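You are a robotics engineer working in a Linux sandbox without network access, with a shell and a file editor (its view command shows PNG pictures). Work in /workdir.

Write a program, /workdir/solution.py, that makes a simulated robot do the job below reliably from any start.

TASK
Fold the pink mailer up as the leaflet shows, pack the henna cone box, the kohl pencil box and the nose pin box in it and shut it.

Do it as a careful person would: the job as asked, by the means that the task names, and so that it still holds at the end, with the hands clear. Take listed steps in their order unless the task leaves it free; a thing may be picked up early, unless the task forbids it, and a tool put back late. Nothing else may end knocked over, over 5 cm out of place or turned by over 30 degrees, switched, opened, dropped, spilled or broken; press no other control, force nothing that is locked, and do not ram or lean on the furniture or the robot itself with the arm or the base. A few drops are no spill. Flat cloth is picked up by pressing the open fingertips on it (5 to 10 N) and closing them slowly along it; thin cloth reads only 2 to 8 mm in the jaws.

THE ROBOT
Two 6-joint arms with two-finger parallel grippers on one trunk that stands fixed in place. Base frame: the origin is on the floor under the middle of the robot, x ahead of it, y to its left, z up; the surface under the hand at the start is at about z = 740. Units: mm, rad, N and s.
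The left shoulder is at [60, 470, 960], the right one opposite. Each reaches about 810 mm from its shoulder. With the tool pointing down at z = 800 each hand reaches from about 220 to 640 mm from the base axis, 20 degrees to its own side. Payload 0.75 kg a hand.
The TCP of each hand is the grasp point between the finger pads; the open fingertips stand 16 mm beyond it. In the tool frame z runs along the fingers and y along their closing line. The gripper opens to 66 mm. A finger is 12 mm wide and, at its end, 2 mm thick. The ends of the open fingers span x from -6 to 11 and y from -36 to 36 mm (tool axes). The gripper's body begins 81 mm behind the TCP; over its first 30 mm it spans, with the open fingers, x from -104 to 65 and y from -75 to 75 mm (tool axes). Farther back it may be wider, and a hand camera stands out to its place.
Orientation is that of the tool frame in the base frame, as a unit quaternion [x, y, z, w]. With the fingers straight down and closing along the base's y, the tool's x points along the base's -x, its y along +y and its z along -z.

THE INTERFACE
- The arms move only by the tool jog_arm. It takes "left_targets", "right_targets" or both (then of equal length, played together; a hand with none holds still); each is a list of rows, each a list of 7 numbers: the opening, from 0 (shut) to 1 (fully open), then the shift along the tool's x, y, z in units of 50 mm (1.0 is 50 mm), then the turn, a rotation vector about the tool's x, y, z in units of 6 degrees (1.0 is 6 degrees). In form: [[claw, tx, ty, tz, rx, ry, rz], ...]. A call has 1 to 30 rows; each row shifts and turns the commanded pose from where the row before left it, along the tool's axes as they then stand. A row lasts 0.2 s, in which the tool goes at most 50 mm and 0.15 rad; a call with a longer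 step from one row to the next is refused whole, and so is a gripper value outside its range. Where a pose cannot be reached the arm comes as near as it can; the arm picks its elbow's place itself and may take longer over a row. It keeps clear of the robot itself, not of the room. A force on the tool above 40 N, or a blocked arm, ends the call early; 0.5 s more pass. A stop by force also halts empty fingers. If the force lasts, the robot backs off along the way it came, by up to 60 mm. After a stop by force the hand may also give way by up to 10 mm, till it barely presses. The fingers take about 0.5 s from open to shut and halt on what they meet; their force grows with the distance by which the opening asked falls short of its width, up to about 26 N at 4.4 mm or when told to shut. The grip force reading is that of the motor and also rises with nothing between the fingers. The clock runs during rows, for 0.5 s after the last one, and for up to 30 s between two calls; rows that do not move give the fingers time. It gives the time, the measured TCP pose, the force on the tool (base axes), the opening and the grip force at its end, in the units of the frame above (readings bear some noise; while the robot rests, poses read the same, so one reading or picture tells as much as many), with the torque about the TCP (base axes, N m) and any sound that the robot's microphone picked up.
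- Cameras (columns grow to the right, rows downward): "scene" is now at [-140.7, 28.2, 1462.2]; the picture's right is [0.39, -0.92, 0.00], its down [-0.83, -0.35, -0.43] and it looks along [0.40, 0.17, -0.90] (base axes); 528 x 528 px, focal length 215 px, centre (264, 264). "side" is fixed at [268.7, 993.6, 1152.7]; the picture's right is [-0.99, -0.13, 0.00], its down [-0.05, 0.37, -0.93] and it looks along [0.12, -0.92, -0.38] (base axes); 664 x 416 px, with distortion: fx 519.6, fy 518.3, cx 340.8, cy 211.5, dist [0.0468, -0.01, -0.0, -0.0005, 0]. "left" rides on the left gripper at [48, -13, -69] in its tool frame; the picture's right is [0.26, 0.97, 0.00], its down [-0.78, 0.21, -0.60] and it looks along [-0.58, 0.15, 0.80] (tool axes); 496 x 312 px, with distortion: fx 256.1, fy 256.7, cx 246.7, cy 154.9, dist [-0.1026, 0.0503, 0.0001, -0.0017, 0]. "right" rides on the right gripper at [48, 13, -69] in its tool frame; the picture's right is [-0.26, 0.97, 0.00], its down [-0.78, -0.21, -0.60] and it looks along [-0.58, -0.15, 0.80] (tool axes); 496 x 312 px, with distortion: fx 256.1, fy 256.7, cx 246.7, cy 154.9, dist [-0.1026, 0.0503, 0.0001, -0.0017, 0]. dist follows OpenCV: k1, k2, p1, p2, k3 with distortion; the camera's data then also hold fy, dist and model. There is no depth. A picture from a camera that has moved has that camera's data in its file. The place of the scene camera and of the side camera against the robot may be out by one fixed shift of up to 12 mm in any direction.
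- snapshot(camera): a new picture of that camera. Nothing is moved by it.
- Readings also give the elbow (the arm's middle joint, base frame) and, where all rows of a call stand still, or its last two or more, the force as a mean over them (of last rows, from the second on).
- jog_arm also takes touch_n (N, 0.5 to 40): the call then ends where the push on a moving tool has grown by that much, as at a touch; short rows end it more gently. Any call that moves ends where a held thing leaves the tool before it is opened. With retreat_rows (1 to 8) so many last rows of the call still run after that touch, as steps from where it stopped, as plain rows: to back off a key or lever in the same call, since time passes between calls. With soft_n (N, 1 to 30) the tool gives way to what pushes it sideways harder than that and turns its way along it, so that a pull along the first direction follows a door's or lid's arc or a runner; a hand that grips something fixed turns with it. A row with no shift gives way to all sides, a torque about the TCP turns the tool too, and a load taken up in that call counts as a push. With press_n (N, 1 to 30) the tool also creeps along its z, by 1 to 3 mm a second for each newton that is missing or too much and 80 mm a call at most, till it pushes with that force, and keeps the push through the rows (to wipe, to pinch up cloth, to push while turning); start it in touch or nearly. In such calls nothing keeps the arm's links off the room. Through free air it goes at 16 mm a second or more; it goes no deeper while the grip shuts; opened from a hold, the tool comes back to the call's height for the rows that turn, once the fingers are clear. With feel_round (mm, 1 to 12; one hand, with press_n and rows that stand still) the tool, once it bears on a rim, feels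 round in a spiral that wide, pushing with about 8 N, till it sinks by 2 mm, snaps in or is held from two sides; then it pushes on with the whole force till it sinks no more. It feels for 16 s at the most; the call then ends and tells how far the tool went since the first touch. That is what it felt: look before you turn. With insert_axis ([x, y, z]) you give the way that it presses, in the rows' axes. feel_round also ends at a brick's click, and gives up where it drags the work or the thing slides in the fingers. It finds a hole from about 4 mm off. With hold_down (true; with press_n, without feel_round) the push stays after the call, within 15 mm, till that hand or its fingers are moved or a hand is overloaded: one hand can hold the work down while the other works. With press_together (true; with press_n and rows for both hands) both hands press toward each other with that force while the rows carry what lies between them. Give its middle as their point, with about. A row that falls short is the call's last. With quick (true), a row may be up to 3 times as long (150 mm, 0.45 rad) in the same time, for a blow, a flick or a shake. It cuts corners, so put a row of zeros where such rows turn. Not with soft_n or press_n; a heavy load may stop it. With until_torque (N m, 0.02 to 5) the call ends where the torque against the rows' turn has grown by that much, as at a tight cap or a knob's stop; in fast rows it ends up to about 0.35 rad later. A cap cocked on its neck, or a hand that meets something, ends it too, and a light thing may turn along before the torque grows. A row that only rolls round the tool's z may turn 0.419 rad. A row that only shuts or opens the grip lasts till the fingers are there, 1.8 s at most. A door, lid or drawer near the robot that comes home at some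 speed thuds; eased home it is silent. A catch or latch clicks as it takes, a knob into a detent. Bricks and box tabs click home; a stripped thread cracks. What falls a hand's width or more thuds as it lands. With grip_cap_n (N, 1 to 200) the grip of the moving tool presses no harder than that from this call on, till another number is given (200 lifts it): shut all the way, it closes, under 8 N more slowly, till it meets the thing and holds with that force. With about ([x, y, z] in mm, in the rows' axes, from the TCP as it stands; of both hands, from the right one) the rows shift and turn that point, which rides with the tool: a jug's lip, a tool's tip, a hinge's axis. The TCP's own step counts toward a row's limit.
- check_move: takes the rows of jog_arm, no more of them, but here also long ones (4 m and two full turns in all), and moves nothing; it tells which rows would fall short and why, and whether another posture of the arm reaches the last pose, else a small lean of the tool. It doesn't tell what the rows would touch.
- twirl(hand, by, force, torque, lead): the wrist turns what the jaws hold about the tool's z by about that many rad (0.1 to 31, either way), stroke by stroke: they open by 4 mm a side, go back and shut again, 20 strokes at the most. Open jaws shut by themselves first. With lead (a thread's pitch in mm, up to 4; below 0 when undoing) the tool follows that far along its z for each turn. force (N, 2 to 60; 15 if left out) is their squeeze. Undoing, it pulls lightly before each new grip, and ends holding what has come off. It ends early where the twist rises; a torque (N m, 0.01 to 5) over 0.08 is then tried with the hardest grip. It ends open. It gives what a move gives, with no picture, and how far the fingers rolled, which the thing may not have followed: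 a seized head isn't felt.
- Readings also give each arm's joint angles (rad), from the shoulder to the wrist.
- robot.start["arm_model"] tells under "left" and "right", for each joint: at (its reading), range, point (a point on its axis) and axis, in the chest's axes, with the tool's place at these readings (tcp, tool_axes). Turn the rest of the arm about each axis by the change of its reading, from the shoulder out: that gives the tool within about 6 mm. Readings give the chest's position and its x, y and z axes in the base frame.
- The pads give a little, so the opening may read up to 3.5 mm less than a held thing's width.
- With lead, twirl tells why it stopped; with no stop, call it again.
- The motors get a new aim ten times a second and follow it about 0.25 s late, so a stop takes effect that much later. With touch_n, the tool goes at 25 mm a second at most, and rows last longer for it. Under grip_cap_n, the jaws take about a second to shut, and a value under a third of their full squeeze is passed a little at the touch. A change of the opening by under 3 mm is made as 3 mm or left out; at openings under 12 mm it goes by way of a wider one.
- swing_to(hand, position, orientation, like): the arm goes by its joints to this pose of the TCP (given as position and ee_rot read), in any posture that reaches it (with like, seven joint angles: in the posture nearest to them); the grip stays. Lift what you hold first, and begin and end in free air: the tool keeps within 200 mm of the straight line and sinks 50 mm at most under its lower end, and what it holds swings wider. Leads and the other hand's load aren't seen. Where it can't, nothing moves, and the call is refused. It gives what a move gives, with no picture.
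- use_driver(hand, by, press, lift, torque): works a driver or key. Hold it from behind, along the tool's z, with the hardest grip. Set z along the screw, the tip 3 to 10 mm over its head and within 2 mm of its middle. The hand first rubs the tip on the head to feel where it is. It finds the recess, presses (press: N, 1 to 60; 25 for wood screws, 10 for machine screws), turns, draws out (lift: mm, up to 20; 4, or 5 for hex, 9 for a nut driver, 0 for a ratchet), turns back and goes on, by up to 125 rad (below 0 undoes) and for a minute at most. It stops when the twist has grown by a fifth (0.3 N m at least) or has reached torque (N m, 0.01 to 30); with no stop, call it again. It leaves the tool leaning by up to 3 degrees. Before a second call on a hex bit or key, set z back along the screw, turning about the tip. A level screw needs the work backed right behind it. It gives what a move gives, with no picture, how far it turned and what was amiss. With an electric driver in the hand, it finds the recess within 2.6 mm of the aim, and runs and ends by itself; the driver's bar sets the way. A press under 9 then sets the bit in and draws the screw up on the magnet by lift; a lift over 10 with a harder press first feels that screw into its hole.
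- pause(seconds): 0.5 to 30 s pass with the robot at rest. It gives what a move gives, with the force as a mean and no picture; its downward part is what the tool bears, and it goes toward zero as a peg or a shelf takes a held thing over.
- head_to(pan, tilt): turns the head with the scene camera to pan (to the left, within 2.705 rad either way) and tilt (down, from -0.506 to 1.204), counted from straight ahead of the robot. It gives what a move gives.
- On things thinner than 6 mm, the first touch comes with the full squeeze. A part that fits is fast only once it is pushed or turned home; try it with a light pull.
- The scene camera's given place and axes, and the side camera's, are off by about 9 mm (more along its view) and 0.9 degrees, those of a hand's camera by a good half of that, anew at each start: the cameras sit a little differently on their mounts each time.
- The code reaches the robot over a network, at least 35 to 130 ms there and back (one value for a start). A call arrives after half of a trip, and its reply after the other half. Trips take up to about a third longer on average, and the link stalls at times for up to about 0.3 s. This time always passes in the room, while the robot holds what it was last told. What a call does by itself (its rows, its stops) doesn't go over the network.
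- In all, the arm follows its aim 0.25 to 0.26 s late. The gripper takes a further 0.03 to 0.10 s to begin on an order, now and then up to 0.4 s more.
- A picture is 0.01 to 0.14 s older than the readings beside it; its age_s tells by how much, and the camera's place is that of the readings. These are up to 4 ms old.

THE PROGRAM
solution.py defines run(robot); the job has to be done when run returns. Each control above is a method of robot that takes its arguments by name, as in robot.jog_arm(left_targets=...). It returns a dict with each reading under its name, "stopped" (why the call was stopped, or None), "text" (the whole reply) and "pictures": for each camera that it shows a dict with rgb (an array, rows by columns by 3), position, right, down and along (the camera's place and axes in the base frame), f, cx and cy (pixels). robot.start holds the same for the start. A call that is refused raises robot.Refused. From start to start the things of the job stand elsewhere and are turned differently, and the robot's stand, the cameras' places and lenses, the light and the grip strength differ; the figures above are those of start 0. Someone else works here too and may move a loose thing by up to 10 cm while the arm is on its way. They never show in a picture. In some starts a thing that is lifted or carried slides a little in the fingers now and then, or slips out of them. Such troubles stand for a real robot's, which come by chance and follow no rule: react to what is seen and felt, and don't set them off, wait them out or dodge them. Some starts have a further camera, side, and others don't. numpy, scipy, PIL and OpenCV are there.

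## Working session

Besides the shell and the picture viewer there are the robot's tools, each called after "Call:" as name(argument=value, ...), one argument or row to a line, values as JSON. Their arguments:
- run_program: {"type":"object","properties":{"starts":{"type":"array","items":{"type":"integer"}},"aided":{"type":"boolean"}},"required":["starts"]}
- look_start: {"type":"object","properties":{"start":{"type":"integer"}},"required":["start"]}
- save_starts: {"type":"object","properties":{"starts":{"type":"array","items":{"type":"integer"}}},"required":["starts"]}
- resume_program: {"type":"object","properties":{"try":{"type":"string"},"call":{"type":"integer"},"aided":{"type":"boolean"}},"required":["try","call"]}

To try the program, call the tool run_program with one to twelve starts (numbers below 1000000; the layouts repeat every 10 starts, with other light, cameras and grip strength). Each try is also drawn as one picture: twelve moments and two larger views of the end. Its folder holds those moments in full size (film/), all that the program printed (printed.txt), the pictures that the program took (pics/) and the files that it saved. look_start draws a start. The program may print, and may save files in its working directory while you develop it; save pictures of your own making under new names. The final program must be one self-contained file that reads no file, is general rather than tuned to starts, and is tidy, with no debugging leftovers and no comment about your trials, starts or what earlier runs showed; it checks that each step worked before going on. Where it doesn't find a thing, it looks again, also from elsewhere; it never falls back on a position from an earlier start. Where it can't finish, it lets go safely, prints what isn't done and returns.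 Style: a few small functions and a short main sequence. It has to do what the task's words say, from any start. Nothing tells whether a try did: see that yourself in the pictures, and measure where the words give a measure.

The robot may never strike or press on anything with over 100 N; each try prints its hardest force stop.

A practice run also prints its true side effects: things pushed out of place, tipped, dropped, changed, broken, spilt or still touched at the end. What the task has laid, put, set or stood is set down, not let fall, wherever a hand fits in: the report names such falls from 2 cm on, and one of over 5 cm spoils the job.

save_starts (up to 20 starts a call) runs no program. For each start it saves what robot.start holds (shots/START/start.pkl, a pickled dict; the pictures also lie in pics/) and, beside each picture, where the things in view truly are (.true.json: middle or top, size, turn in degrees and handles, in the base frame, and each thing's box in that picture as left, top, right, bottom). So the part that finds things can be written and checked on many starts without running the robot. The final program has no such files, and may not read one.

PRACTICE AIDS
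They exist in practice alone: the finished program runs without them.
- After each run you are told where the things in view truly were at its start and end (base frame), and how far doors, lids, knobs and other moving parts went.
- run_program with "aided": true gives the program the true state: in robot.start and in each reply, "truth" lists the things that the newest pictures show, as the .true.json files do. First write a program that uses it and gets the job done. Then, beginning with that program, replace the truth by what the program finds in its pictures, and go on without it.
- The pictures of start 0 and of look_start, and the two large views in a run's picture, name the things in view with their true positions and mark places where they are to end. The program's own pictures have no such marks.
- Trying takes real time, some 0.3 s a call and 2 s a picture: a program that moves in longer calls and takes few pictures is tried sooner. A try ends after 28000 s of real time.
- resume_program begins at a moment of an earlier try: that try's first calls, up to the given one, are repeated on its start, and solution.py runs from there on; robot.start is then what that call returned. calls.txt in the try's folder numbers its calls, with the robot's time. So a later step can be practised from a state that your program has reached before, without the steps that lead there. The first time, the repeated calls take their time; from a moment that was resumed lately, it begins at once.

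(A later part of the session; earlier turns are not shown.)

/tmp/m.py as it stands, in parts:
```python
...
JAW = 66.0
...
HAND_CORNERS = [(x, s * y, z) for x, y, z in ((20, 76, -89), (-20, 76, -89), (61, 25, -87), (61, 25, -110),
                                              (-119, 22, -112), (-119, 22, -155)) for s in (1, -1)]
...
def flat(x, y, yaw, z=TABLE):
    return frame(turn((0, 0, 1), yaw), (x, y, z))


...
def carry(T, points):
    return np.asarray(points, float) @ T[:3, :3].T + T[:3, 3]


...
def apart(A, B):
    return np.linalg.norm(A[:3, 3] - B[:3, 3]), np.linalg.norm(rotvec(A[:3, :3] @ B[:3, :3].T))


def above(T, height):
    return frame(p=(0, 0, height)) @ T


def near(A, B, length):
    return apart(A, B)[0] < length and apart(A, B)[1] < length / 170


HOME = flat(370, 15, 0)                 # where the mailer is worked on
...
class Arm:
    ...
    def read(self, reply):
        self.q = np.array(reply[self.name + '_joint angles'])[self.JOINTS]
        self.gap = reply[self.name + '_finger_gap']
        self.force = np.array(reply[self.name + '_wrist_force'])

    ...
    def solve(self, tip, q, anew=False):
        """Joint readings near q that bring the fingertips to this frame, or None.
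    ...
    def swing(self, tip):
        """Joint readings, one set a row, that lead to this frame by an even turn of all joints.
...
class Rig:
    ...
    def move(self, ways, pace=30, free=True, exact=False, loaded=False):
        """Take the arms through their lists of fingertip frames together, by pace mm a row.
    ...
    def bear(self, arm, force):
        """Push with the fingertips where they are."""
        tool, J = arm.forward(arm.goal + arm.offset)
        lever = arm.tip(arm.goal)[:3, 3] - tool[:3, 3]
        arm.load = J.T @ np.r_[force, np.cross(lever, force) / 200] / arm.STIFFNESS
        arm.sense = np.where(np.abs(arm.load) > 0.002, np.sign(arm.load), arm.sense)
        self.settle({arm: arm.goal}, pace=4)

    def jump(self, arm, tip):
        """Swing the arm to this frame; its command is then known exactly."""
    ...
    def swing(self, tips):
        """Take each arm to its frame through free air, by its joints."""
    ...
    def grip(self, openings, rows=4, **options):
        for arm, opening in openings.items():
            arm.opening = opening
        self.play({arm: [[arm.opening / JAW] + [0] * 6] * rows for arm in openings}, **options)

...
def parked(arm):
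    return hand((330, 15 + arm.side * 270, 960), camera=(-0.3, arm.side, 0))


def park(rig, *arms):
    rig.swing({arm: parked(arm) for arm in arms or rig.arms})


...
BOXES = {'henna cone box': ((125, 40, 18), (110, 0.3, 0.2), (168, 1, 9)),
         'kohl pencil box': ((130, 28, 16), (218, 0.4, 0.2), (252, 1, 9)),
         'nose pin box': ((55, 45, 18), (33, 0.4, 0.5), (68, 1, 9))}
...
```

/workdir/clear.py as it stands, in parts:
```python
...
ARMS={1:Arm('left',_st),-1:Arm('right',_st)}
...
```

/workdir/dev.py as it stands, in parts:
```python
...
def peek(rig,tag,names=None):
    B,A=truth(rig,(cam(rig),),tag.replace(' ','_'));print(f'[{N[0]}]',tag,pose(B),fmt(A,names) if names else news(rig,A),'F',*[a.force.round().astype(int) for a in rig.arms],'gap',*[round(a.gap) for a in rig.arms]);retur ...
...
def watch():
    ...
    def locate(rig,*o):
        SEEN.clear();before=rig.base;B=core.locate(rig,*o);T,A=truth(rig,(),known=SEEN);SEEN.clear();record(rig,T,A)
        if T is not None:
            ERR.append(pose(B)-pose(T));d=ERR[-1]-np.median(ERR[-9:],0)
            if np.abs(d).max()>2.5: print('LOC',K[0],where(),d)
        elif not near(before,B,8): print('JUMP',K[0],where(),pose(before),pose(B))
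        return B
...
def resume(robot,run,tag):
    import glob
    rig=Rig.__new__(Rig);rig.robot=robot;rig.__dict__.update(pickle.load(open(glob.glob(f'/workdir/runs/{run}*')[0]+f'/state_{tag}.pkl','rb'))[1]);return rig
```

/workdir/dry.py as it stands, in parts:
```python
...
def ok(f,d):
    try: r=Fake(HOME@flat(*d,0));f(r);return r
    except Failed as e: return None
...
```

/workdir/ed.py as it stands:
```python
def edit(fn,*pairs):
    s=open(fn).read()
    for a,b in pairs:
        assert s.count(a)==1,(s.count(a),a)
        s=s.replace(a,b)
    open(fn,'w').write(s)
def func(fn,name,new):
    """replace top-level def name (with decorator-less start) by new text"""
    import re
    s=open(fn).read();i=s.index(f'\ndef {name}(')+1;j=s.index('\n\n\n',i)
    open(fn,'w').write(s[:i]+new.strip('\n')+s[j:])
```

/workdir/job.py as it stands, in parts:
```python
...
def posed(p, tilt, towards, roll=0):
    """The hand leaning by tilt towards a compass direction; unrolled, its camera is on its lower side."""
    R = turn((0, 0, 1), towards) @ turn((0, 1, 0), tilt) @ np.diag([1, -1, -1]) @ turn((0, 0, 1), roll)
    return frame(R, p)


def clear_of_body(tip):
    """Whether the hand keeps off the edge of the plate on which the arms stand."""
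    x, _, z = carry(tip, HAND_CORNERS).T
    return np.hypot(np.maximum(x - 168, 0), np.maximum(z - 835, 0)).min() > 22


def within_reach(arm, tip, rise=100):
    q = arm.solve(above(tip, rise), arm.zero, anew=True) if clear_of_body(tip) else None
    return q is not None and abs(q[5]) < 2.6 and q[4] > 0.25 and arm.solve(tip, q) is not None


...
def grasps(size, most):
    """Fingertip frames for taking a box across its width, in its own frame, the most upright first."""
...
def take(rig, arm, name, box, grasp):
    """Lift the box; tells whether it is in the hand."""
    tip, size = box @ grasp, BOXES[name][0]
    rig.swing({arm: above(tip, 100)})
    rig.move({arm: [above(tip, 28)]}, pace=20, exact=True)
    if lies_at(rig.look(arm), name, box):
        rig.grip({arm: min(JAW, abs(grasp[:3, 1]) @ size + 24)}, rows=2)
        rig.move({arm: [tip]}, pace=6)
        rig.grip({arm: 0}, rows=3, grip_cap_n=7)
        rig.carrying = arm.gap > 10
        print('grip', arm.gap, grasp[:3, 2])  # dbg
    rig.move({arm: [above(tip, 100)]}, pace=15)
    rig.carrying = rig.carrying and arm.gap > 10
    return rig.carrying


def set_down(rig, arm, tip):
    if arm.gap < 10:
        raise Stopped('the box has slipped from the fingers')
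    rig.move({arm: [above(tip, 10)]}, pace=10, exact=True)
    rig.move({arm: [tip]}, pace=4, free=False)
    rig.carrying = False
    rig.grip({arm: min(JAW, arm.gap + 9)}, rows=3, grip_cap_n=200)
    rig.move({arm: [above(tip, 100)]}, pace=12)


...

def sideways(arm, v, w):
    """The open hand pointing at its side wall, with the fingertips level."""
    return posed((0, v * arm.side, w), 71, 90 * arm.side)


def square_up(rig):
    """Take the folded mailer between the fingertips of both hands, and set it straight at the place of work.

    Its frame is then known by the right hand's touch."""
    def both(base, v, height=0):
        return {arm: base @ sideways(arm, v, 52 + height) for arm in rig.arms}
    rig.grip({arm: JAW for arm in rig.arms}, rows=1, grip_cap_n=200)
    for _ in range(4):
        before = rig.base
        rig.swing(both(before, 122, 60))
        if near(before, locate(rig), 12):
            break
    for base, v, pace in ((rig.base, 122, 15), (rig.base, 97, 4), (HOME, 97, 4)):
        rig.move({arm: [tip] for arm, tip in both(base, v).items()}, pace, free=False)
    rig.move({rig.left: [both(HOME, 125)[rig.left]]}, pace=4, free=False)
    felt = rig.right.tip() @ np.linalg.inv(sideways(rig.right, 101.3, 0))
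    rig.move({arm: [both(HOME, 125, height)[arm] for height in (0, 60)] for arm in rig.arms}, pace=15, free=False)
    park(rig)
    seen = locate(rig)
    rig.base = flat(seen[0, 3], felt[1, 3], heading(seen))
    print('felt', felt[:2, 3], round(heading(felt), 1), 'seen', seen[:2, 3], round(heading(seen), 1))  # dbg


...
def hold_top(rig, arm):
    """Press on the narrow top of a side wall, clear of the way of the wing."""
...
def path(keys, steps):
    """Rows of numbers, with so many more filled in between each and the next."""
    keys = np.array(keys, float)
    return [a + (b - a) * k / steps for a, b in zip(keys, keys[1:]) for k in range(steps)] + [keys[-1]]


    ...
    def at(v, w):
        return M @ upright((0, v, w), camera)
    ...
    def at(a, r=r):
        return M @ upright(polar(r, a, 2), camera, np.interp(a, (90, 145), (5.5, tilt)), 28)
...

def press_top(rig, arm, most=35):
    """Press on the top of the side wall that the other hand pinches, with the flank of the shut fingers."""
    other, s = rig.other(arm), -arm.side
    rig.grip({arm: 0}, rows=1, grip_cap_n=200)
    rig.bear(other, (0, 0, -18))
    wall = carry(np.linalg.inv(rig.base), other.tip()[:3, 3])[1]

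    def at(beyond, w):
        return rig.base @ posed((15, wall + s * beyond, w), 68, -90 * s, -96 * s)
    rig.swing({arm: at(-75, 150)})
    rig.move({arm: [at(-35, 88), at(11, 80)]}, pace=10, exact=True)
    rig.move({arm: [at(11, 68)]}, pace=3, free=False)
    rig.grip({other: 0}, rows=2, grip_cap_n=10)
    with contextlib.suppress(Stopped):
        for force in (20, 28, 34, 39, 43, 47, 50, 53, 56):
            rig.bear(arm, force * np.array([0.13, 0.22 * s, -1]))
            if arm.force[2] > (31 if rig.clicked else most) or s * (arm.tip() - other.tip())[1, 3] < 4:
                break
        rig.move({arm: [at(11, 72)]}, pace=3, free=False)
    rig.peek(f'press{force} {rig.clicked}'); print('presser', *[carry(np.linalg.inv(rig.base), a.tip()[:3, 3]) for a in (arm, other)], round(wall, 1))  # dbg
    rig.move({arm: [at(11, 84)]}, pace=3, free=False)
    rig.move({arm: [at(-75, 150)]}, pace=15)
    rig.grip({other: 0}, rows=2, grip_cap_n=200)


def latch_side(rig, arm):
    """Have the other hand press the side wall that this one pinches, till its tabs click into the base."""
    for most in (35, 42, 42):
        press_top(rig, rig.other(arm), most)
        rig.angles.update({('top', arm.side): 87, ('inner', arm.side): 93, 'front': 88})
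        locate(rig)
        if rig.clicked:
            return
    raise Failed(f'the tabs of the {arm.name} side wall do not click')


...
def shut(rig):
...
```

```bash
cd /workdir && python - <<'E'
from dry import *
np.set_printoptions(precision=2)
a=ARMS[1];print(a.range.T);r=a.range.copy();a.range=np.array([[-9,9]]*6)
for d in ((0,0,0),(-50,0,8),(-100,0,0),(-100,0,20),(0,0,-30),(80,0,-30)):
    for tilt in (71,58,45,35):
        q=a.solve(HOME@flat(*d,0)@posed((0,122,52),tilt,90),a.zero,anew=1);print(d,tilt,q,clear_of_body(HOME@flat(*d,0)@posed((0,122,52),tilt,90)))
# the refused grasp
a.range=r
box=flat(254,505,152.7)
for g in list(grasps((125,40,18),12)):
    t=box@g;print(within_reach(a,t),clear_of_body(t),a.solve(t,a.zero,anew=1))
t=box@list(grasps((125,40,18),12))[0]
for t in (t,box@list(grasps((125,40,18),12))[1]):
    print(carry(above(t,24),HAND_CORNERS).round().tolist())
E
grep -h -B1 "meet the robot" runs/0[78]*/trace.txt | cut -c1-150
```

```text
[[-3.05 -1.82  0.03 -3.05 -1.83 -3.05]
 [ 3.05  1.22  3.11  3.05  2.2   3.05]]
(0, 0, 0) 71 [ 0.4   0.7   2.11  1.84  1.13 -2.81] True
(0, 0, 0) 58 [ 0.46  0.58  2.11  1.7   0.88 -2.6 ] True
(0, 0, 0) 45 [ 0.53  0.49  2.06  1.42  0.66 -2.25] True
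(0, 0, 0) 35 [ 0.6   0.46  2.    1.05  0.57 -1.85] True
(-50, 0, 8) 71 [ 0.56  0.64  2.41  2.24  1.18 -3.07] True
(-50, 0, 8) 58 [ 0.62  0.48  2.41  2.18  0.85 -2.89] True
(-50, 0, 8) 45 [ 0.7   0.36  2.34  1.93  0.53 -2.55] True
(-50, 0, 8) 35 [ 0.76  0.33  2.26  1.42  0.37 -1.98] True
(-100, 0, 0) 71 [ 0.56  0.64  2.43  2.1   1.2  -3.08] True
(-100, 0, 0) 58 [ 0.63  0.47  2.44  2.05  0.89 -2.89] True
(-100, 0, 0) 45 [ 0.72  0.35  2.38  1.83  0.58 -2.56] True
(-100, 0, 0) 35 [ 0.79  0.3   2.31  1.4   0.42 -2.07] True
(-100, 0, 20) 71 [0.99 0.66 2.66 2.92 1.4  3.1 ] False
(-100, 0, 20) 58 [ 1.01  0.43  2.64  2.92  0.94 -3.12] False
(-100, 0, 20) 45 [ 1.04  0.27  2.55  2.86  0.48 -3.02] False
(-100, 0, 20) 35 [ 1.06  0.23  2.45  2.55  0.17 -2.69] False
(0, 0, -30) 71 [ 0.35  1.    1.32  1.21  1.46 -2.34] True
(0, 0, -30) 58 [ 0.4   0.89  1.38  1.06  1.31 -2.24] True
(0, 0, -30) 45 [ 0.46  0.8   1.41  0.87  1.17 -2.09] True
(0, 0, -30) 35 [ 0.52  0.75  1.42  0.7   1.1  -1.95] True
(80, 0, -30) 71 [ 0.3   1.29  0.7   1.18  1.63 -2.04] True
(80, 0, -30) 58 [ 0.34  1.16  0.82  0.99  1.5  -2.01] True
(80, 0, -30) 45 [ 0.4   1.06  0.89  0.79  1.4  -1.92] True
(80, 0, -30) 35 [ 0.45  1.    0.92  0.63  1.33 -1.83] True
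True True [-0.19  0.15  2.69  0.    0.3   2.47]
False False [-0.17  0.16  2.66 -0.    0.32 -0.64]
False True [-0.07  0.23  2.56 -0.21  0.55  2.78]
False False [-0.33  0.13  2.78  1.05  0.17 -1.83]
False False [-0.36  0.13  2.8   1.15  0.17  1.17]
True True [-0.06  0.24  2.53 -0.2   0.55 -0.35]
[[237.0, 428.0, 858.0], [307.0, 563.0, 858.0], [201.0, 447.0, 858.0], [271.0, 582.0, 858.0], [297.0, 455.0, 856.0], [320.0, 499.0, 856.0], [297.0, 455.0, 880.0], [320.0, 499.0, 880.0], [138.0, 540.0, 882.0], [158.0, 579.0, 882.0], [138.0, 540.0, 924.0], [158.0, 579.0, 924.0]]
[[271.0, 582.0, 858.0], [201.0, 447.0, 858.0], [307.0, 563.0, 858.0], [237.0, 428.0, 858.0], [211.0, 555.0, 856.0], [188.0, 511.0, 856.0], [211.0, 555.0, 880.0], [188.0, 511.0, 880.0], [370.0, 470.0, 882.0], [350.0, 431.0, 882.0], [370.0, 470.0, 924.0], [350.0, 431.0, 924.0]]
165.8 put_aside.set_down:100 r 16 119 221 F-1,2,-0 g66 | -221 -411 35 F1,0,-0 g54 |   
right hand out of reach, approached as far as the arm can: row 9 (row 9: the arm would meet the robot's body; short by 10.0 mm and 0.0 rad)
--
168.5 put_aside.set_down:101 r 16 119 221 F-1,-1,0 g66 | -221 -410 33 F0,-1,1 g54 |   
right hand out of reach, approached as far as the arm can: row 3 (row 3: the arm would meet the robot's body; short by 5.0 mm and 0.0 rad)
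```

```bash
cd /workdir && python - <<'E'
from ed import edit
edit('job.py',
('''    """Whether the hand keeps off the edge of the plate on which the arms stand."""
    x, _, z = carry(tip, HAND_CORNERS).T
    return np.hypot(np.maximum(x - 168, 0), np.maximum(z - 835, 0)).min() > 22''',
'''    """Whether the hand keeps off the feet of the arms and the edge of the plate on which they stand."""
    x, y, z = carry(tip, HAND_CORNERS).T
    from_feet, from_plate = np.hypot(x - 60, np.abs(y) - 470), np.hypot(np.maximum(x - 168, 0), np.maximum(z - 835, 0))
    return np.all((from_plate > 22) & ((from_feet > 135) | (z > 930)))'''),
('''    tip, size = box @ grasp, BOXES[name][0]
''','''    tip, size = box @ grasp, BOXES[name][0]
    spare = 24 if apart(box, rig.base)[0] > 70 else 12      # the mailer's walls leave the fingers little room
'''),
('''@ size + 24)}, rows=2)
        rig.move({arm: [tip]}, pace=6)''','''@ size + spare)}, rows=2)
        rig.move({arm: [tip]}, pace=6, loaded=True)'''),
('''    rig.move({arm: [tip]}, pace=4, free=False)
    rig.carrying = False
    rig.grip({arm: min(JAW, arm.gap + 9)}, rows=3, grip_cap_n=200)
    rig.move({arm: [above(tip, 100)]}, pace=12)''','''    rig.move({arm: [tip]}, pace=4, free=False, loaded=True)
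    rig.carrying = False
    rig.grip({arm: min(JAW, arm.gap + 9)}, rows=3, grip_cap_n=200)
    rig.move({arm: [above(tip, 100)]}, pace=12, loaded=True)'''),
('''def sideways(arm, v, w):''','''def sideways(arm, v, w, tilt=71):'''),
('''w), 71, 90 * arm.side)''','''w), tilt, 90 * arm.side)'''),
('''        return {arm: base @ sideways(arm, v, 52 + height) for arm in rig.arms}''',
'''        tilt = np.interp(np.dot(apart(base, HOME), (1, 340)), (45, 65), (71, 45))   # steeper hands reach more places
        return {arm: base @ sideways(arm, v, 52 + height, tilt) for arm in rig.arms}'''),
('''                break
        rig.move({arm: [at(11, 72)]}, pace=3, free=False)''','''                break
        rock(rig, other)
        rig.move({arm: [at(11, 72)]}, pace=3, free=False)'''),
('''def press_top(rig''','''def rock(rig, arm):
    """Ease the pinched side wall up and down, so that it slips between the fingers, till its tabs click."""
    for _ in range(3):
        if not rig.clicked:
            rig.bear(arm, (3, 0, 16))
            rig.bear(arm, (0, 0, -14))


def press_top(rig'''),
("for most in (35, 42, 42):","for most in (35, 35, 42):"))
E
python - <<'E'
from dry import *
for yaw in (-30,-20,-12,-6,0,6,12,20,30):
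    print(yaw,[''.join('.X'[not ok(square_up,(dx,dy,yaw))] for dx in range(-110,111,20)) for dy in (-100,-50,0,50,100)],flush=True)
E
cat > solution.py <<'E'
import sys; sys.path.insert(0,'/workdir')
import dev, job, pickle, glob
from job import *
def run(robot):
    dev.watch()
    rig=dev.resume(robot,'095_start80','pack');early=dev.resume(robot,'095_start80','lay_out')
    for arm,e in zip(rig.arms,early.arms): arm.lag=e.lag;arm.read(robot.start);arm.goal=arm.q;rig.jump(arm,above(parked(arm),20))
    park(rig);job.locate(rig)
    shut(rig)
E
```

```text
-30 ['XXXXX.....XX', 'XXXXX......X', 'XXXXXX......', 'XXXXXXX.....', 'XXXXXXX.....']
-20 ['X...........', 'X...........', 'X...........', 'XX..........', 'XX..........']
-12 ['............', '............', '............', '............', '............']
-6 ['............', '............', '............', '............', '............']
0 ['............', '............', '............', '............', '............']
6 ['............', '............', '............', '............', '............']
12 ['............', '............', '............', '............', '............']
20 ['XX..........', 'XX..........', 'X...........', 'X...........', 'XX.........X']
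30 ['XXXXXXX.....', 'XXXXXX......', 'XXXXXX......', 'XXXXX......X', 'XXXXX....XXX']
```

Call:
resume_program(
  try="094_start80",
  call=1164,
  aided=true,
)

```text
start 80: the program ran to its end; ended at 2388 s after 206 calls; force stops 0; side effects: none; picture: runs/099_start80/film.png
truly, at the start (base frame, mm): pink mailer middle [354.0, 168.0, 741.0], turned -71.0 degrees; henna cone box middle [319.0, 473.0, 749.0], turned 151.0 degrees; pink mailer inside top [357.0, 169.0, 743.0], turned -71.0 degrees; kohl pencil box middle [429.0, -138.0, 748.0], turned -61.0 degrees; nose pin box middle [543.0, -104.0, 749.0], turned -55.0 degrees; pink mailer left back ear middle [397.0, 309.0, 741.0], turned to 0.0 degrees (shut 90.0, open 0.0); pink mailer left wall top middle [301.0, 324.0, 741.0], turned to 0.0 degrees (shut 90.0, open 0.0); pink mailer left outer wall middle [312.0, 291.0, 741.0], turned to -0.0 degrees (shut 90.0, open 0.0); pink mailer left inner wall middle [290.0, 357.0, 741.0], turned to 0.0 degrees (shut 90.0, open 0.0); pink mailer left lid wing middle [484.0, 328.0, 741.0], turned to 0.0 degrees (shut 90.0, open 0.0); pink mailer back wall middle [437.0, 196.0, 741.0], turned to -0.0 degrees (shut 90.0, open 0.0); pink mailer left front ear middle [233.0, 254.0, 741.0], turned to -0.0 degrees (shut 90.0, open 0.0); pink mailer lid middle [519.0, 224.0, 741.0], turned to -0.0 degrees (shut 90.0, open 0.0); pink mailer right front ear middle [310.0, 27.0, 741.0], turned to -0.0 degrees (shut 90.0, open 0.0); pink mailer right inner wall middle [417.0, -21.0, 741.0], turned to 0.0 degrees (shut 90.0, open 0.0); pink mailer right wall top middle [406.0, 12.0, 741.0], turned to 0.0 degrees (shut 90.0, open 0.0)
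truly, at the end (base frame, mm): pink mailer middle [325.0, 18.0, 741.0], turned -90.0 degrees; henna cone box middle [316.0, 18.0, 752.0], turned -94.0 degrees; kohl pencil box middle [322.0, 16.0, 769.0], turned 90.0 degrees; nose pin box middle [322.0, 17.0, 786.0], turned -90.0 degrees; pink mailer left wall top middle [324.0, 114.0, 805.0], turned to 89.5 degrees (shut 90.0, open 0.0); scrap tray middle [373.0, -320.0, 751.0], turned -90.0 degrees; pink mailer right wall top middle [326.0, -77.0, 804.0], turned to 92.8 degrees (shut 90.0, open 0.0); pink mailer left outer wall middle [324.0, 117.0, 773.0], turned to 89.6 degrees (shut 90.0, open 0.0); pink mailer left lid wing middle [326.0, 106.0, 779.0], turned to 89.3 degrees (shut 90.0, open 0.0); pink mailer left inner wall middle [324.0, 110.0, 774.0], turned to 89.9 degrees (shut 90.0, open 0.0); pink mailer right outer wall middle [326.0, -80.0, 773.0], turned to 89.6 degrees (shut 90.0, open 0.0); pink mailer right lid wing middle [327.0, -68.0, 779.0], turned to 91.2 degrees (shut 90.0, open 0.0); pink mailer right inner wall middle [326.0, -73.0, 773.0], turned to 86.6 degrees (shut 90.0, open 0.0); pierced copper dome middle [493.0, -350.0, 769.0], turned 90.0 degrees; pink mailer lid middle [325.0, 18.0, 802.0], turned to 91.4 degrees (shut 90.0, open 0.0); pink mailer back wall middle [381.0, 19.0, 773.0], turned to 91.0 degrees (shut 90.0, open 0.0)
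truly, parts that move: pink mailer left back ear turns from 90 (shut) to 0 (open) degrees: 0 at the start, 0 to 90.1 on the way, 89.5 at the end; pink mailer left wall top turns from 90 (shut) to 0 (open) degrees: 0 at the start, 0 to 90.9 on the way, 89.5 at the end; pink mailer left outer wall turns from 90 (shut) to 0 (open) degrees: -0 at the start, -0 to 90.4 on the way, 89.6 at the end; pink mailer left inner wall turns from 90 (shut) to 0 (open) degrees: 0 at the start, 0 to 89.9 on the way, 89.9 at the end; pink mailer left lid wing turns from 90 (shut) to 0 (open) degrees: 0 at the start, 0 to 89.8 on the way, 89.3 at the end; pink mailer back wall turns from 90 (shut) to 0 (open) degrees: -0 at the start, -0 to 91.2 on the way, 91 at the end; pink mailer left front ear turns from 90 (shut) to 0 (open) degrees: -0 at the start, -0 to 90 on the way, 89.5 at the end; pink mailer lid turns from 90 (shut) to 0 (open) degrees: -0 at the start, -58.6 to 91.5 on the way, 91.4 at the end
```

```bash
cd /workdir && cp sol_094.py solution.py; d=$(ls -d runs/099*); cat $d/log.txt | cut -c1-160; head -14 $d/trace.txt| cut -c1-130
```

```text
felt [373.6  17.4] -0.4 seen [325.   18.5] 1.0
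top 92.5 [ -5.5 -91.2  70.5] [-0.5  3.4 27.9]
top [ -6.4 -91.5  69.7] [ 1.2  3.1 23.9]
meas 4 lid -19 None
[1] == raise_lid [322.   12.4   1.8] Rw=91 Lw=89 Rt=94 Lt=90 Ro=90 Ri=86 Lo=90 Lbe=90 Li=90 Lfe=90 F [ 0  0 -4] [ 1 -1 -2] gap 0 66
   at [321.8  11.    1.3] err [-0.2 -1.5 -0.6] t 2052
felt [373.3  18.3] -0.3 seen [322.5  19.7] 0.4
top 92.5 [ -4.  -91.2  70.5] [ 2.5  2.4 22.2]
felt [370.4  17.4] 0.2 seen [323.2  18.4] -0.1
top 93.66525751797202 [ -3.5 -91.8  71.2] [ 1.4  3.  24.3]
slip 3
[2] over [324.2  19.    0.4] flap=115 lid=-45 Rbe=90 front=90 back=91 F [ 2  2 10] [ 2  4 24] gap 7 66
top [ -5.6 -92.   70.7] [ 2.7  3.8 23.2]
meas 9 flap 75 66.3
[3] == crease_flap [324.   19.    0.6] flap=66 F [ 0 -1 -3] [ 1 -1 -2] gap 28 66
   at [323.4  18.6  -0.4] err [-0.2 -1.4 -0.7] t 2180
felt [371.5  17.8] -0.1 seen [324.2  18.7] -0.4
top 92.5 [ -4.8 -90.   71.1] [ 1.9  2.7 23.3]
felt [371.5  16.4] -0.3 seen [324.4  18. ] -0.7
top 94.0 [ -3.6 -92.1  70.9] [ 1.5  1.9 22.5]
[4] over [324.6  19.    0.3] lid=72 F [2 0 3] [ 3  2 23] gap 0 66
top [ -3.6 -92.1  70.9] [ 2.5  1.8 23.1]
meas 14 lid 32 None
[5] == lower_lid [324.6  19.7   0.3]  F [ 0  1 -4] [ 0  0 -3] gap 0 66
   at [324.1  18.8  -0.3] err [-0.5 -0.9 -0.7] t 2294
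felt [371.9  15.5] -0.3 seen [324.1  16.7] -0.2
top 92.5 [ -3.  -92.4  71.2] [ 1.8  2.  21.9]
[6] flap1 [324.8  18.    0.1] flap=91 lid=48 F [ 1 -4  1] [ 2  2 23] gap 46 66
[7] flap5 [324.7  18.    0.1] flap=106 lid=58 F [ 1 -6 -1] [ 1  2 24] gap 39 66
[8] flap9 [325.1  18.   -0. ] flap=101 lid=74 F [-3 -1  3] [ 1  3 24] gap 43 66
[9] over [324.8  18.    0.1] flap=88 lid=92 F [ 0 -8 20] [ 2  2 22] gap 63 66
top [ -4.2 -92.3  70.8] [ 3.   2.2 25.2]
meas 17 lid 91 91.4
meas 17 flap 86 None
[10] == tuck_flap [324.9  18.3   0.6]  F [ 3 -3 -1] [ 1  0 -3] gap 63 66
   at [324.4  17.5  -0.2] err [-0.5 -1.1 -0.6] t 2381
meas 18 lid 91 91.4
1991.2  lr -35 263 219 F1,-1,1 g66 | -29 -278 219 F4,4,0 g66 |   
1993.2 hold_top.square_up:359 lr 46 268 219 F0,0,2 g66 | -30 -267 219 F4,4,0 g66 |   
1997.1 hold_top.square_up:362 lr -0 122 114 F1,-1,2 g66 | 0 -122 111 F0,1,2 g66 |   
1999.9 hold_top.square_up:366 lr -0 119 54 F-3,2,3 g66 | 2 -122 52 F-4,-3,2 g66 |   
2001.9 hold_top.square_up:366 lr 3 102 49 F-4,12,3 g66 | 3 -104 47 F-2,-10,3 g66 |   
2006.2 hold_top.square_up:366 lr 67 95 50 F-3,6,3 g66 | 38 -105 48 F-3,-7,3 g66 |   
2008.9 hold_top.square_up:367 l 67 119 50 F3,-2,-5 g66 | 38 -103 49 F-3,-2,2 g66 |   
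2011.0 hold_top.square_up:369 lr 68 121 109 F3,-2,-4 g66 | 29 -130 108 F3,2,-4 g66 |   
2015.5 hold_top.square_up:370 lr 48 267 221 F0,-0,-4 g66 | -26 -265 218 F0,-0,-3 g66 |   
2021.3 shut.hold_top:383 r 11 266 221 F1,0,-3 g66 | -0 -126 107 F1,0,1 g66 |   
2023.6 shut.hold_top:384 r 11 266 221 F0,-0,-3 g66 | 0 -92 74 F-3,-1,2 g66 |   
2024.4 shut.hold_top:384 r 11 266 221 F1,-0,-3 g66 | -1 -91 76 F-2,-0,2 g66 |   
2025.2 shut.hold_top:384 r 11 266 221 F0,0,-3 g66 | -3 -93 74 F4,3,-4 g66 |   
2029.3 hold_top.press_down:300 r 11 266 221 F-0,-0,-3 g66 | -6 -91 70 F-0,3,28 g66 |   
```

```bash
cd /workdir; for d in runs/099* runs/095_start8[07]; do echo $d; grep -E "square_up" $d/trace.txt | awk '{split($2,a,":"); if (a[2]==p) c++; else c=0; p=a[2]; if (c==1||c==2) printf "%s,%s,%s %s | %s,%s,%s %s%s", $4,$5,$6,$7,$10,$11,$12,$13,(c==2?"\n":"   ->   ")}' | grep -e "->" | head -7; grep felt $d/log.txt | head -7 | awk '{$1="";print}' | tr '\n' ';' | cut -c1-400; echo; done
```

```text
runs/099_start80
3,102,49 F-4,12,3 | 3,-104,47 F-2,-10,3   ->   67,95,50 F-3,6,3 | 38,-105,48 F-3,-7,3
4,101,50 F-3,11,3 | 4,-103,47 F-2,-11,2   ->   53,103,50 F-4,9,3 | 49,-98,49 F-3,-9,3
4,100,51 F-3,10,3 | 3,-103,47 F-3,-11,3   ->   52,97,50 F-3,6,2 | 46,-105,46 F-4,-7,3
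7,101,52 F-3,9,4 | 3,-101,49 F-3,-10,4   ->   49,100,52 F-3,5,2 | 47,-102,48 F-3,-5,3
6,102,52 F-2,9,3 | 1,-100,49 F-2,-8,2   ->   49,99,52 F-2,7,2 | 46,-103,49 F-3,-6,3
5,101,51 F-3,9,3 | 1,-100,48 F-2,-9,3   ->   47,97,51 F-2,5,3 | 47,-105,48 F-3,-6,2
 [373.6 17.4] -0.4 seen [325. 18.5] 1.0; [373.3 18.3] -0.3 seen [322.5 19.7] 0.4; [370.4 17.4] 0.2 seen [323.2 18.4] -0.1; [371.5 17.8] -0.1 seen [324.2 18.7] -0.4; [371.5 16.4] -0.3 seen [324.4 18. ] -0.7; [371.9 15.5] -0.3 seen [324.1 16.7] -0.2;

runs/095_start80
6,102,52 F-3,7,2 | 5,-100,51 F-3,-7,3   ->   13,95,52 F-2,6,3 | 14,-107,50 F-4,-6,3
7,101,52 F-2,6,4 | 5,-101,51 F-4,-7,4   ->   10,98,51 F-2,7,2 | 13,-103,51 F-3,-7,3
5,101,50 F-3,8,3 | 6,-101,50 F-4,-9,3   ->   13,95,51 F-4,9,2 | 15,-107,50 F-3,-6,3
4,101,51 F-3,7,2 | 5,-101,50 F-3,-8,2   ->   10,98,49 F-3,7,2 | 13,-103,49 F-3,-7,3
3,101,50 F-4,8,3 | 6,-101,50 F-3,-10,2   ->   11,99,49 F-3,8,3 | 14,-103,50 F-4,-8,3
9,101,53 F-3,8,2 | 4,-102,50 F-3,-9,3   ->   16,98,52 F-3,9,3 | 10,-104,49 F-2,-8,3
7,102,52 F-3,7,3 | 2,-101,51 F-2,-7,3   ->   12,99,52 F-4,7,2 | 9,-103,50 F-3,-7,3
 [376.7 18. ] -0.5 seen [361.9 18.8] -0.5; [376.2 16.9] -0.7 seen [363. 18.5] -0.8; [375.2 17.5] -0.5 seen [360.8 19.1] -0.4; [374.3 17.3] -0.3 seen [360.8 18.7] -0.6; [374.5 17.8] -0.3 seen [360.4 19.8] -0.6; [370.9 16.7] -0.1 seen [360.8 18.2] -0.7; [370.8 16.9] -0.1 seen [361.2 17.4] -0.0;

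runs/095_start87
1,102,51 F-4,8,3 | 4,-102,50 F-3,-8,3   ->   10,97,51 F-3,7,2 | 14,-106,51 F-4,-7,3
1,103,50 F-2,7,2 | 4,-102,50 F-2,-7,3   ->   12,99,50 F-3,7,2 | 15,-104,50 F-3,-7,3
1,103,46 F-3,9,3 | 5,-101,47 F-3,-9,2   ->   13,97,47 F-2,8,2 | 14,-106,49 F-4,-8,3
1,103,47 F-2,9,2 | 5,-101,50 F-2,-9,3   ->   13,99,46 F-3,7,2 | 13,-105,48 F-4,-7,2
3,103,49 F-2,10,2 | 5,-102,50 F-3,-10,1   ->   20,105,47 F-4,8,3 | 16,-99,49 F-3,-8,3
4,104,51 F-2,8,3 | 4,-101,48 F-2,-9,3   ->   11,106,50 F4,4,-4 | 19,-98,49 F-3,-7,3
4,103,52 F-3,8,3 | 4,-101,50 F-2,-8,2   ->   17,100,50 F-3,7,2 | 15,-104,47 F-4,-8,3
 [370.4 17.1] 0.1 seen [358.5 19.1] -0.2; [370.5 17.3] 0.3 seen [357.9 20.1] -0.0; [370.3 19. ] 0.7 seen [357.6 21.5] 0.5; [370.9 18. ] 0.6 seen [358.2 19.9] 0.5; [369.1 17.8] 0.5 seen [352.8 19.6] 0.2; [369.2 17.2] 0.3 seen [354.7 19. ] 0.1; [367.9 17.1] 0.5 seen [354.8 19.4] 0.1;
```

```bash
cd /workdir && python - <<'E'
from ed import edit
edit('job.py',
('''    for base, v, pace in ((rig.base, 122, 15), (rig.base, 97, 4), (HOME, 97, 4)):''',
'''    held = 97 if near(rig.base, HOME, 25) else 91       # a light touch turns it, a firmer one carries it along
    for base, v, pace in ((rig.base, 122, 15), (rig.base, held, 4), (HOME, held, 4)):'''))
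E
cat > solution.py <<'E'
import sys; sys.path.insert(0,'/workdir')
import dev, job, pickle, glob
from job import *
def run(robot):
    dev.watch()
    rig=dev.resume(robot,'095_start80','pack');early=dev.resume(robot,'095_start80','lay_out')
    for arm,e in zip(rig.arms,early.arms): arm.lag=e.lag;arm.read(robot.start);arm.goal=arm.q;rig.jump(arm,above(parked(arm),20))
    park(rig);job.locate(rig)
    with hold_top(rig,rig.right): rig.peek('held')
    for d in ((70,-50,12),(-80,40,-14)):
        square_up(rig)
        there=HOME@flat(*d,0)
        both=lambda b,v,w,t:{a:[b@sideways(a,v,w,t)] for a in rig.arms}
        rig.swing({a:w[0] for a,w in both(rig.base,122,112,50).items()})
        for k in ((rig.base,122,52,50),(rig.base,90,52,50),(there,90,52,50),(there,122,52,50),(there,122,112,50)): rig.move(both(*k),6,free=False)
        park(rig);rig.peek('moved')
        with hold_top(rig,rig.right): rig.peek('held')
E
```

```text
(no output)
```

Call:
resume_program(
  try="094_start80",
  call=1164,
  aided=true,
)

```text
start 80: the program ran to its end; ended at 2238 s after 119 calls; force stops 0; side effects: none; picture: runs/100_start80/film.png
truly, at the start (base frame, mm): pink mailer middle [354.0, 168.0, 741.0], turned -71.0 degrees; henna cone box middle [319.0, 473.0, 749.0], turned 151.0 degrees; pink mailer inside top [357.0, 169.0, 743.0], turned -71.0 degrees; kohl pencil box middle [429.0, -138.0, 748.0], turned -61.0 degrees; nose pin box middle [543.0, -104.0, 749.0], turned -55.0 degrees; pink mailer left back ear middle [397.0, 309.0, 741.0], turned to 0.0 degrees (shut 90.0, open 0.0); pink mailer left wall top middle [301.0, 324.0, 741.0], turned to 0.0 degrees (shut 90.0, open 0.0); pink mailer left outer wall middle [312.0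, 291.0, 741.0], turned to -0.0 degrees (shut 90.0, open 0.0); pink mailer left inner wall middle [290.0, 357.0, 741.0], turned to 0.0 degrees (shut 90.0, open 0.0); pink mailer left lid wing middle [484.0, 328.0, 741.0], turned to 0.0 degrees (shut 90.0, open 0.0); pink mailer back wall middle [437.0, 196.0, 741.0], turned to -0.0 degrees (shut 90.0, open 0.0); pink mailer left front ear middle [233.0, 254.0, 741.0], turned to -0.0 degrees (shut 90.0, open 0.0); pink mailer lid middle [519.0, 224.0, 741.0], turned to -0.0 degrees (shut 90.0, open 0.0); pink mailer right front ear middle [310.0, 27.0, 741.0], turned to -0.0 degrees (shut 90.0, open 0.0); pink mailer right inner wall middle [417.0, -21.0, 741.0], turned to 0.0 degrees (shut 90.0, open 0.0); pink mailer right wall top middle [406.0, 12.0, 741.0], turned to 0.0 degrees (shut 90.0, open 0.0)
truly, at the end (base frame, mm): pink mailer middle [310.0, 10.0, 741.0], turned -90.0 degrees; henna cone box middle [298.0, 16.0, 752.0], turned -91.0 degrees; pink mailer inside top [314.0, 10.0, 743.0], turned -90.0 degrees; kohl pencil box middle [302.0, 15.0, 769.0], turned 94.0 degrees; nose pin box middle [303.0, 16.0, 786.0], turned -85.0 degrees; pink mailer right lid wing middle [399.0, -77.0, 855.0], turned to 90.4 degrees (shut 90.0, open 0.0); pink mailer left lid wing middle [399.0, 98.0, 855.0], turned to 89.1 degrees (shut 90.0, open 0.0); pink mailer right wall top middle [310.0, -85.0, 804.0], turned to 91.7 degrees (shut 90.0, open 0.0); scrap tray middle [373.0, -320.0, 751.0], turned -90.0 degrees; pink mailer left wall top middle [310.0, 105.0, 805.0], turned to 88.6 degrees (shut 90.0, open 0.0); pink mailer right outer wall middle [310.0, -89.0, 773.0], turned to 89.6 degrees (shut 90.0, open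 0.0); pink mailer right back ear middle [342.0, -85.0, 772.0], turned to 89.5 degrees (shut 90.0, open 0.0); pink mailer right inner wall middle [310.0, -82.0, 773.0], turned to 87.7 degrees (shut 90.0, open 0.0); pink mailer left outer wall middle [310.0, 108.0, 773.0], turned to 89.6 degrees (shut 90.0, open 0.0); pink mailer left back ear middle [341.0, 105.0, 772.0], turned to 89.5 degrees (shut 90.0, open 0.0); pink mailer left inner wall middle [310.0, 101.0, 774.0], turned to 90.8 degrees (shut 90.0, open 0.0)
truly, parts that move: pink mailer left back ear turns from 90 (shut) to 0 (open) degrees: 0 at the start, 0 to 91 on the way, 89.5 at the end; pink mailer left wall top turns from 90 (shut) to 0 (open) degrees: 0 at the start, 0 to 89.9 on the way, 88.6 at the end; pink mailer left outer wall turns from 90 (shut) to 0 (open) degrees: -0 at the start, -0 to 90.4 on the way, 89.6 at the end; pink mailer left inner wall turns from 90 (shut) to 0 (open) degrees: 0 at the start, 0 to 90.8 on the way, 90.8 at the end; pink mailer left lid wing turns from 90 (shut) to 0 (open) degrees: 0 at the start, 0 to 89.4 on the way, 89.1 at the end; pink mailer back wall turns from 90 (shut) to 0 (open) degrees: -0 at the start, -0 to 89.5 on the way, 89.4 at the end; pink mailer left front ear turns from 90 (shut) to 0 (open) degrees: -0 at the start, -0 to 91 on the way, 89.5 at the end; pink mailer lid turns from 90 (shut) to 0 (open) degrees: -0 at the start, -54.7 to -0 on the way, -54.3 at the end
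```

```bash
cd /workdir && cp sol_094.py solution.py; d=$(ls -d runs/100*); cat $d/log.txt | cut -c1-160;  grep -E "square_up" $d/trace.txt | awk '{split($2,a,":"); if (a[2]==p) c++; else c=0; p=a[2]; if (c==1||c==2) printf "%s,%s,%s %s | %s,%s,%s %s%s", $4,$5,$6,$7,$10,$11,$12,$13,(c==2?"\n":"   ->   ")}' | grep -e "->"
```

```text
felt [373.8  22.5] -0.3 seen [328.6  23.9] 1.3
top 92.5 [ -3.2 -92.   70.9] [ 0.9  1.7 26.5]
[1] held [328.7  25.2   2. ] Rt=91 Ro=90 Ri=89 Rbe=90 Rw=91 front=89 back=89 lid=-55 Lt=90 Li=90 Lfe=90 F [ 1  0 -2] [ 1  2 26] gap 66 66
top [ -3.2 -92.   70.9] [ 0.9  1.7 26.5]
felt [371.3  22.7] 0.2 seen [330.4  23.9] 0.9
[2] moved [346.8 -60.3   8.3] Lw=89 F [ 0 -1 -3] [5 3 0] gap 66 66
LOC 6 hold_top.square_up [51.3  3.  -7.7]
LOC 7 hold_top.square_up [50.6  5.  -5.1]
LOC 8 hold_top.square_up [53.6  2.6  1. ]
felt [372.6  25.1] -0.1 seen [398.6  29.5] 2.6
top 92.5 [ -3.  -93.1  68.1] [ 3.5  0.1 22.8]
[3] held [345.2  28.5   2.2] Lbe=90 F [ 1  0 -4] [ 4  0 23] gap 66 66
top [ -3.  -93.1  68.1] [ 3.5  0.1 22.8]
LOC 9 square_up [53.6  1.   0.3]
felt [371.5  24.2] -0.5 seen [395.   26.9] 1.8
[4] moved [267.7  62.9 -11.6] Lo=90 F [ 0  0 -4] [ 0  0 -3] gap 66 66
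LOC 11 hold_top.square_up [-11.9  -8.5   2.9]
LOC 12 hold_top.square_up [-47.9  -1.5   0.1]
LOC 13 hold_top.square_up [-48.6  -1.2   0. ]
LOC 14 hold_top.square_up [-6.2 -3.4 -2.4]
felt [367.8  17. ] -0.1 seen [355.2   6.2] -3.6
top 92.5 [ -3.1 -95.5  68.5] [ 4.7  4.  18.6]
[5] held [311.8  14.3   0.7]  F [ 1  0 -3] [ 5  4 19] gap 66 66
top [ -3.1 -95.5  68.5] [ 4.7  4.  18.6]
3,101,44 F-6,19,2 | 7,-104,45 F-0,-20,2   ->   68,94,48 F-3,16,4 | 42,-106,45 F-2,-16,3
4,101,46 F-3,21,3 | 7,-102,44 F-2,-20,3   ->   47,91,48 F-3,16,4 | 44,-111,45 F-4,-16,3
-1,122,111 F-4,4,1 | 1,-122,110 F-0,0,-3   ->   4,102,43 F-5,16,2 | 8,-104,50 F-3,-14,2   ->   -18,172,46 F0,13,2 | -19,-29,46 F-3,-17,4
5,101,46 F-4,17,3 | 5,-101,45 F-3,-17,3   ->   -22,88,44 F3,13,-6 | -24,-115,43 F5,-12,-4
-0,123,109 F5,-2,-2 | 1,-122,110 F3,3,-2   ->   0,122,111 F4,-1,-2 | 1,-123,110 F3,4,-2
-4,92,63 F-2,4,5 | -1,-99,73 F-2,-4,1   ->   70,70,59 F-2,2,3 | 106,-118,73 F-4,-2,2
```

```bash
cd /workdir && wc -l core.py boxes.py job.py solution.py && grep -n "held = 97" -B30 -A30 job.py
```

```text
   808 core.py
    61 boxes.py
   945 job.py
  1780 solution.py
  3594 total
335-    rig.grip({arm: 34}, rows=1, grip_cap_n=200)
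336-    tip = approach(rig, arm, astride(arm.side, 95, 36, u=-11, back=30), 70)
337-    rig.move({arm: [above(tip, 40), tip]}, pace=12)
338-    rig.grip({arm: 0}, rows=3)
339-    if arm.gap < 4:
340-        raise Failed('a side wall is not between the fingers')
341-    rig.bear(arm, (0, 0, -14))
342-    yield
343-    let_go(rig, arm)
344-    park(rig)
345-
346-
347-def sideways(arm, v, w, tilt=71):
348-    """The open hand pointing at its side wall, with the fingertips level."""
349-    return posed((0, v * arm.side, w), tilt, 90 * arm.side)
350-
351-
352-def square_up(rig):
353-    """Take the folded mailer between the fingertips of both hands, and set it straight at the place of work.
354-
355-    Its frame is then known by the right hand's touch."""
356-    def both(base, v, height=0):
357-        tilt = np.interp(np.dot(apart(base, HOME), (1, 340)), (45, 65), (71, 45))   # steeper hands reach more places
358-        return {arm: base @ sideways(arm, v, 52 + height, tilt) for arm in rig.arms}
359-    rig.grip({arm: JAW for arm in rig.arms}, rows=1, grip_cap_n=200)
360-    for _ in range(4):
361-        before = rig.base
362-        rig.swing(both(before, 122, 60))
363-        if near(before, locate(rig), 12):
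364-            break
365:    held = 97 if near(rig.base, HOME, 25) else 91       # a light touch turns it, a firmer one carries it along
366-    for base, v, pace in ((rig.base, 122, 15), (rig.base, held, 4), (HOME, held, 4)):
367-        rig.move({arm: [tip] for arm, tip in both(base, v).items()}, pace, free=False)
368-    rig.move({rig.left: [both(HOME, 125)[rig.left]]}, pace=4, free=False)
369-    felt = rig.right.tip() @ np.linalg.inv(sideways(rig.right, 101.3, 0))
370-    rig.move({arm: [both(HOME, 125, height)[arm] for height in (0, 60)] for arm in rig.arms}, pace=15, free=False)
371-    park(rig)
372-    seen = locate(rig)
373-    rig.base = flat(seen[0, 3], felt[1, 3], heading(seen))
374-    print('felt', felt[:2, 3], round(heading(felt), 1), 'seen', seen[:2, 3], round(heading(seen), 1))  # dbg
375-
376-
377-@contextlib.contextmanager
378-def hold_top(rig, arm):
379-    """Press on the narrow top of a side wall, clear of the way of the wing."""
380-    aim = 92.5
381-    for _ in range(10):
382-        square_up(rig)
383-        arm.pinned = rig.base @ sideways(arm, aim, 69)
384-        rig.swing({arm: rig.base @ sideways(arm, 125, 110)})
385-        rig.move({arm: [above(arm.pinned, 25), above(arm.pinned, 7)]}, pace=8, exact=True)
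386-        press_down(rig, arm, 26, inward=2)
387-        _, v, w = np.abs(carry(np.linalg.inv(rig.base), arm.tip()[:3, 3]))
388-        print('top', aim, carry(np.linalg.inv(rig.base), arm.tip()[:3, 3]), arm.force)  # dbg
389-        if abs(v - 93.5) < 2.3 and w > 60:
390-            break
391-        aim += np.clip(0.5 * (93.5 - v), -1.5, 1.5)
392-        leave_top(rig, arm)
393-    else:
394-        raise Failed('the mailer cannot be held down')
395-    yield
```

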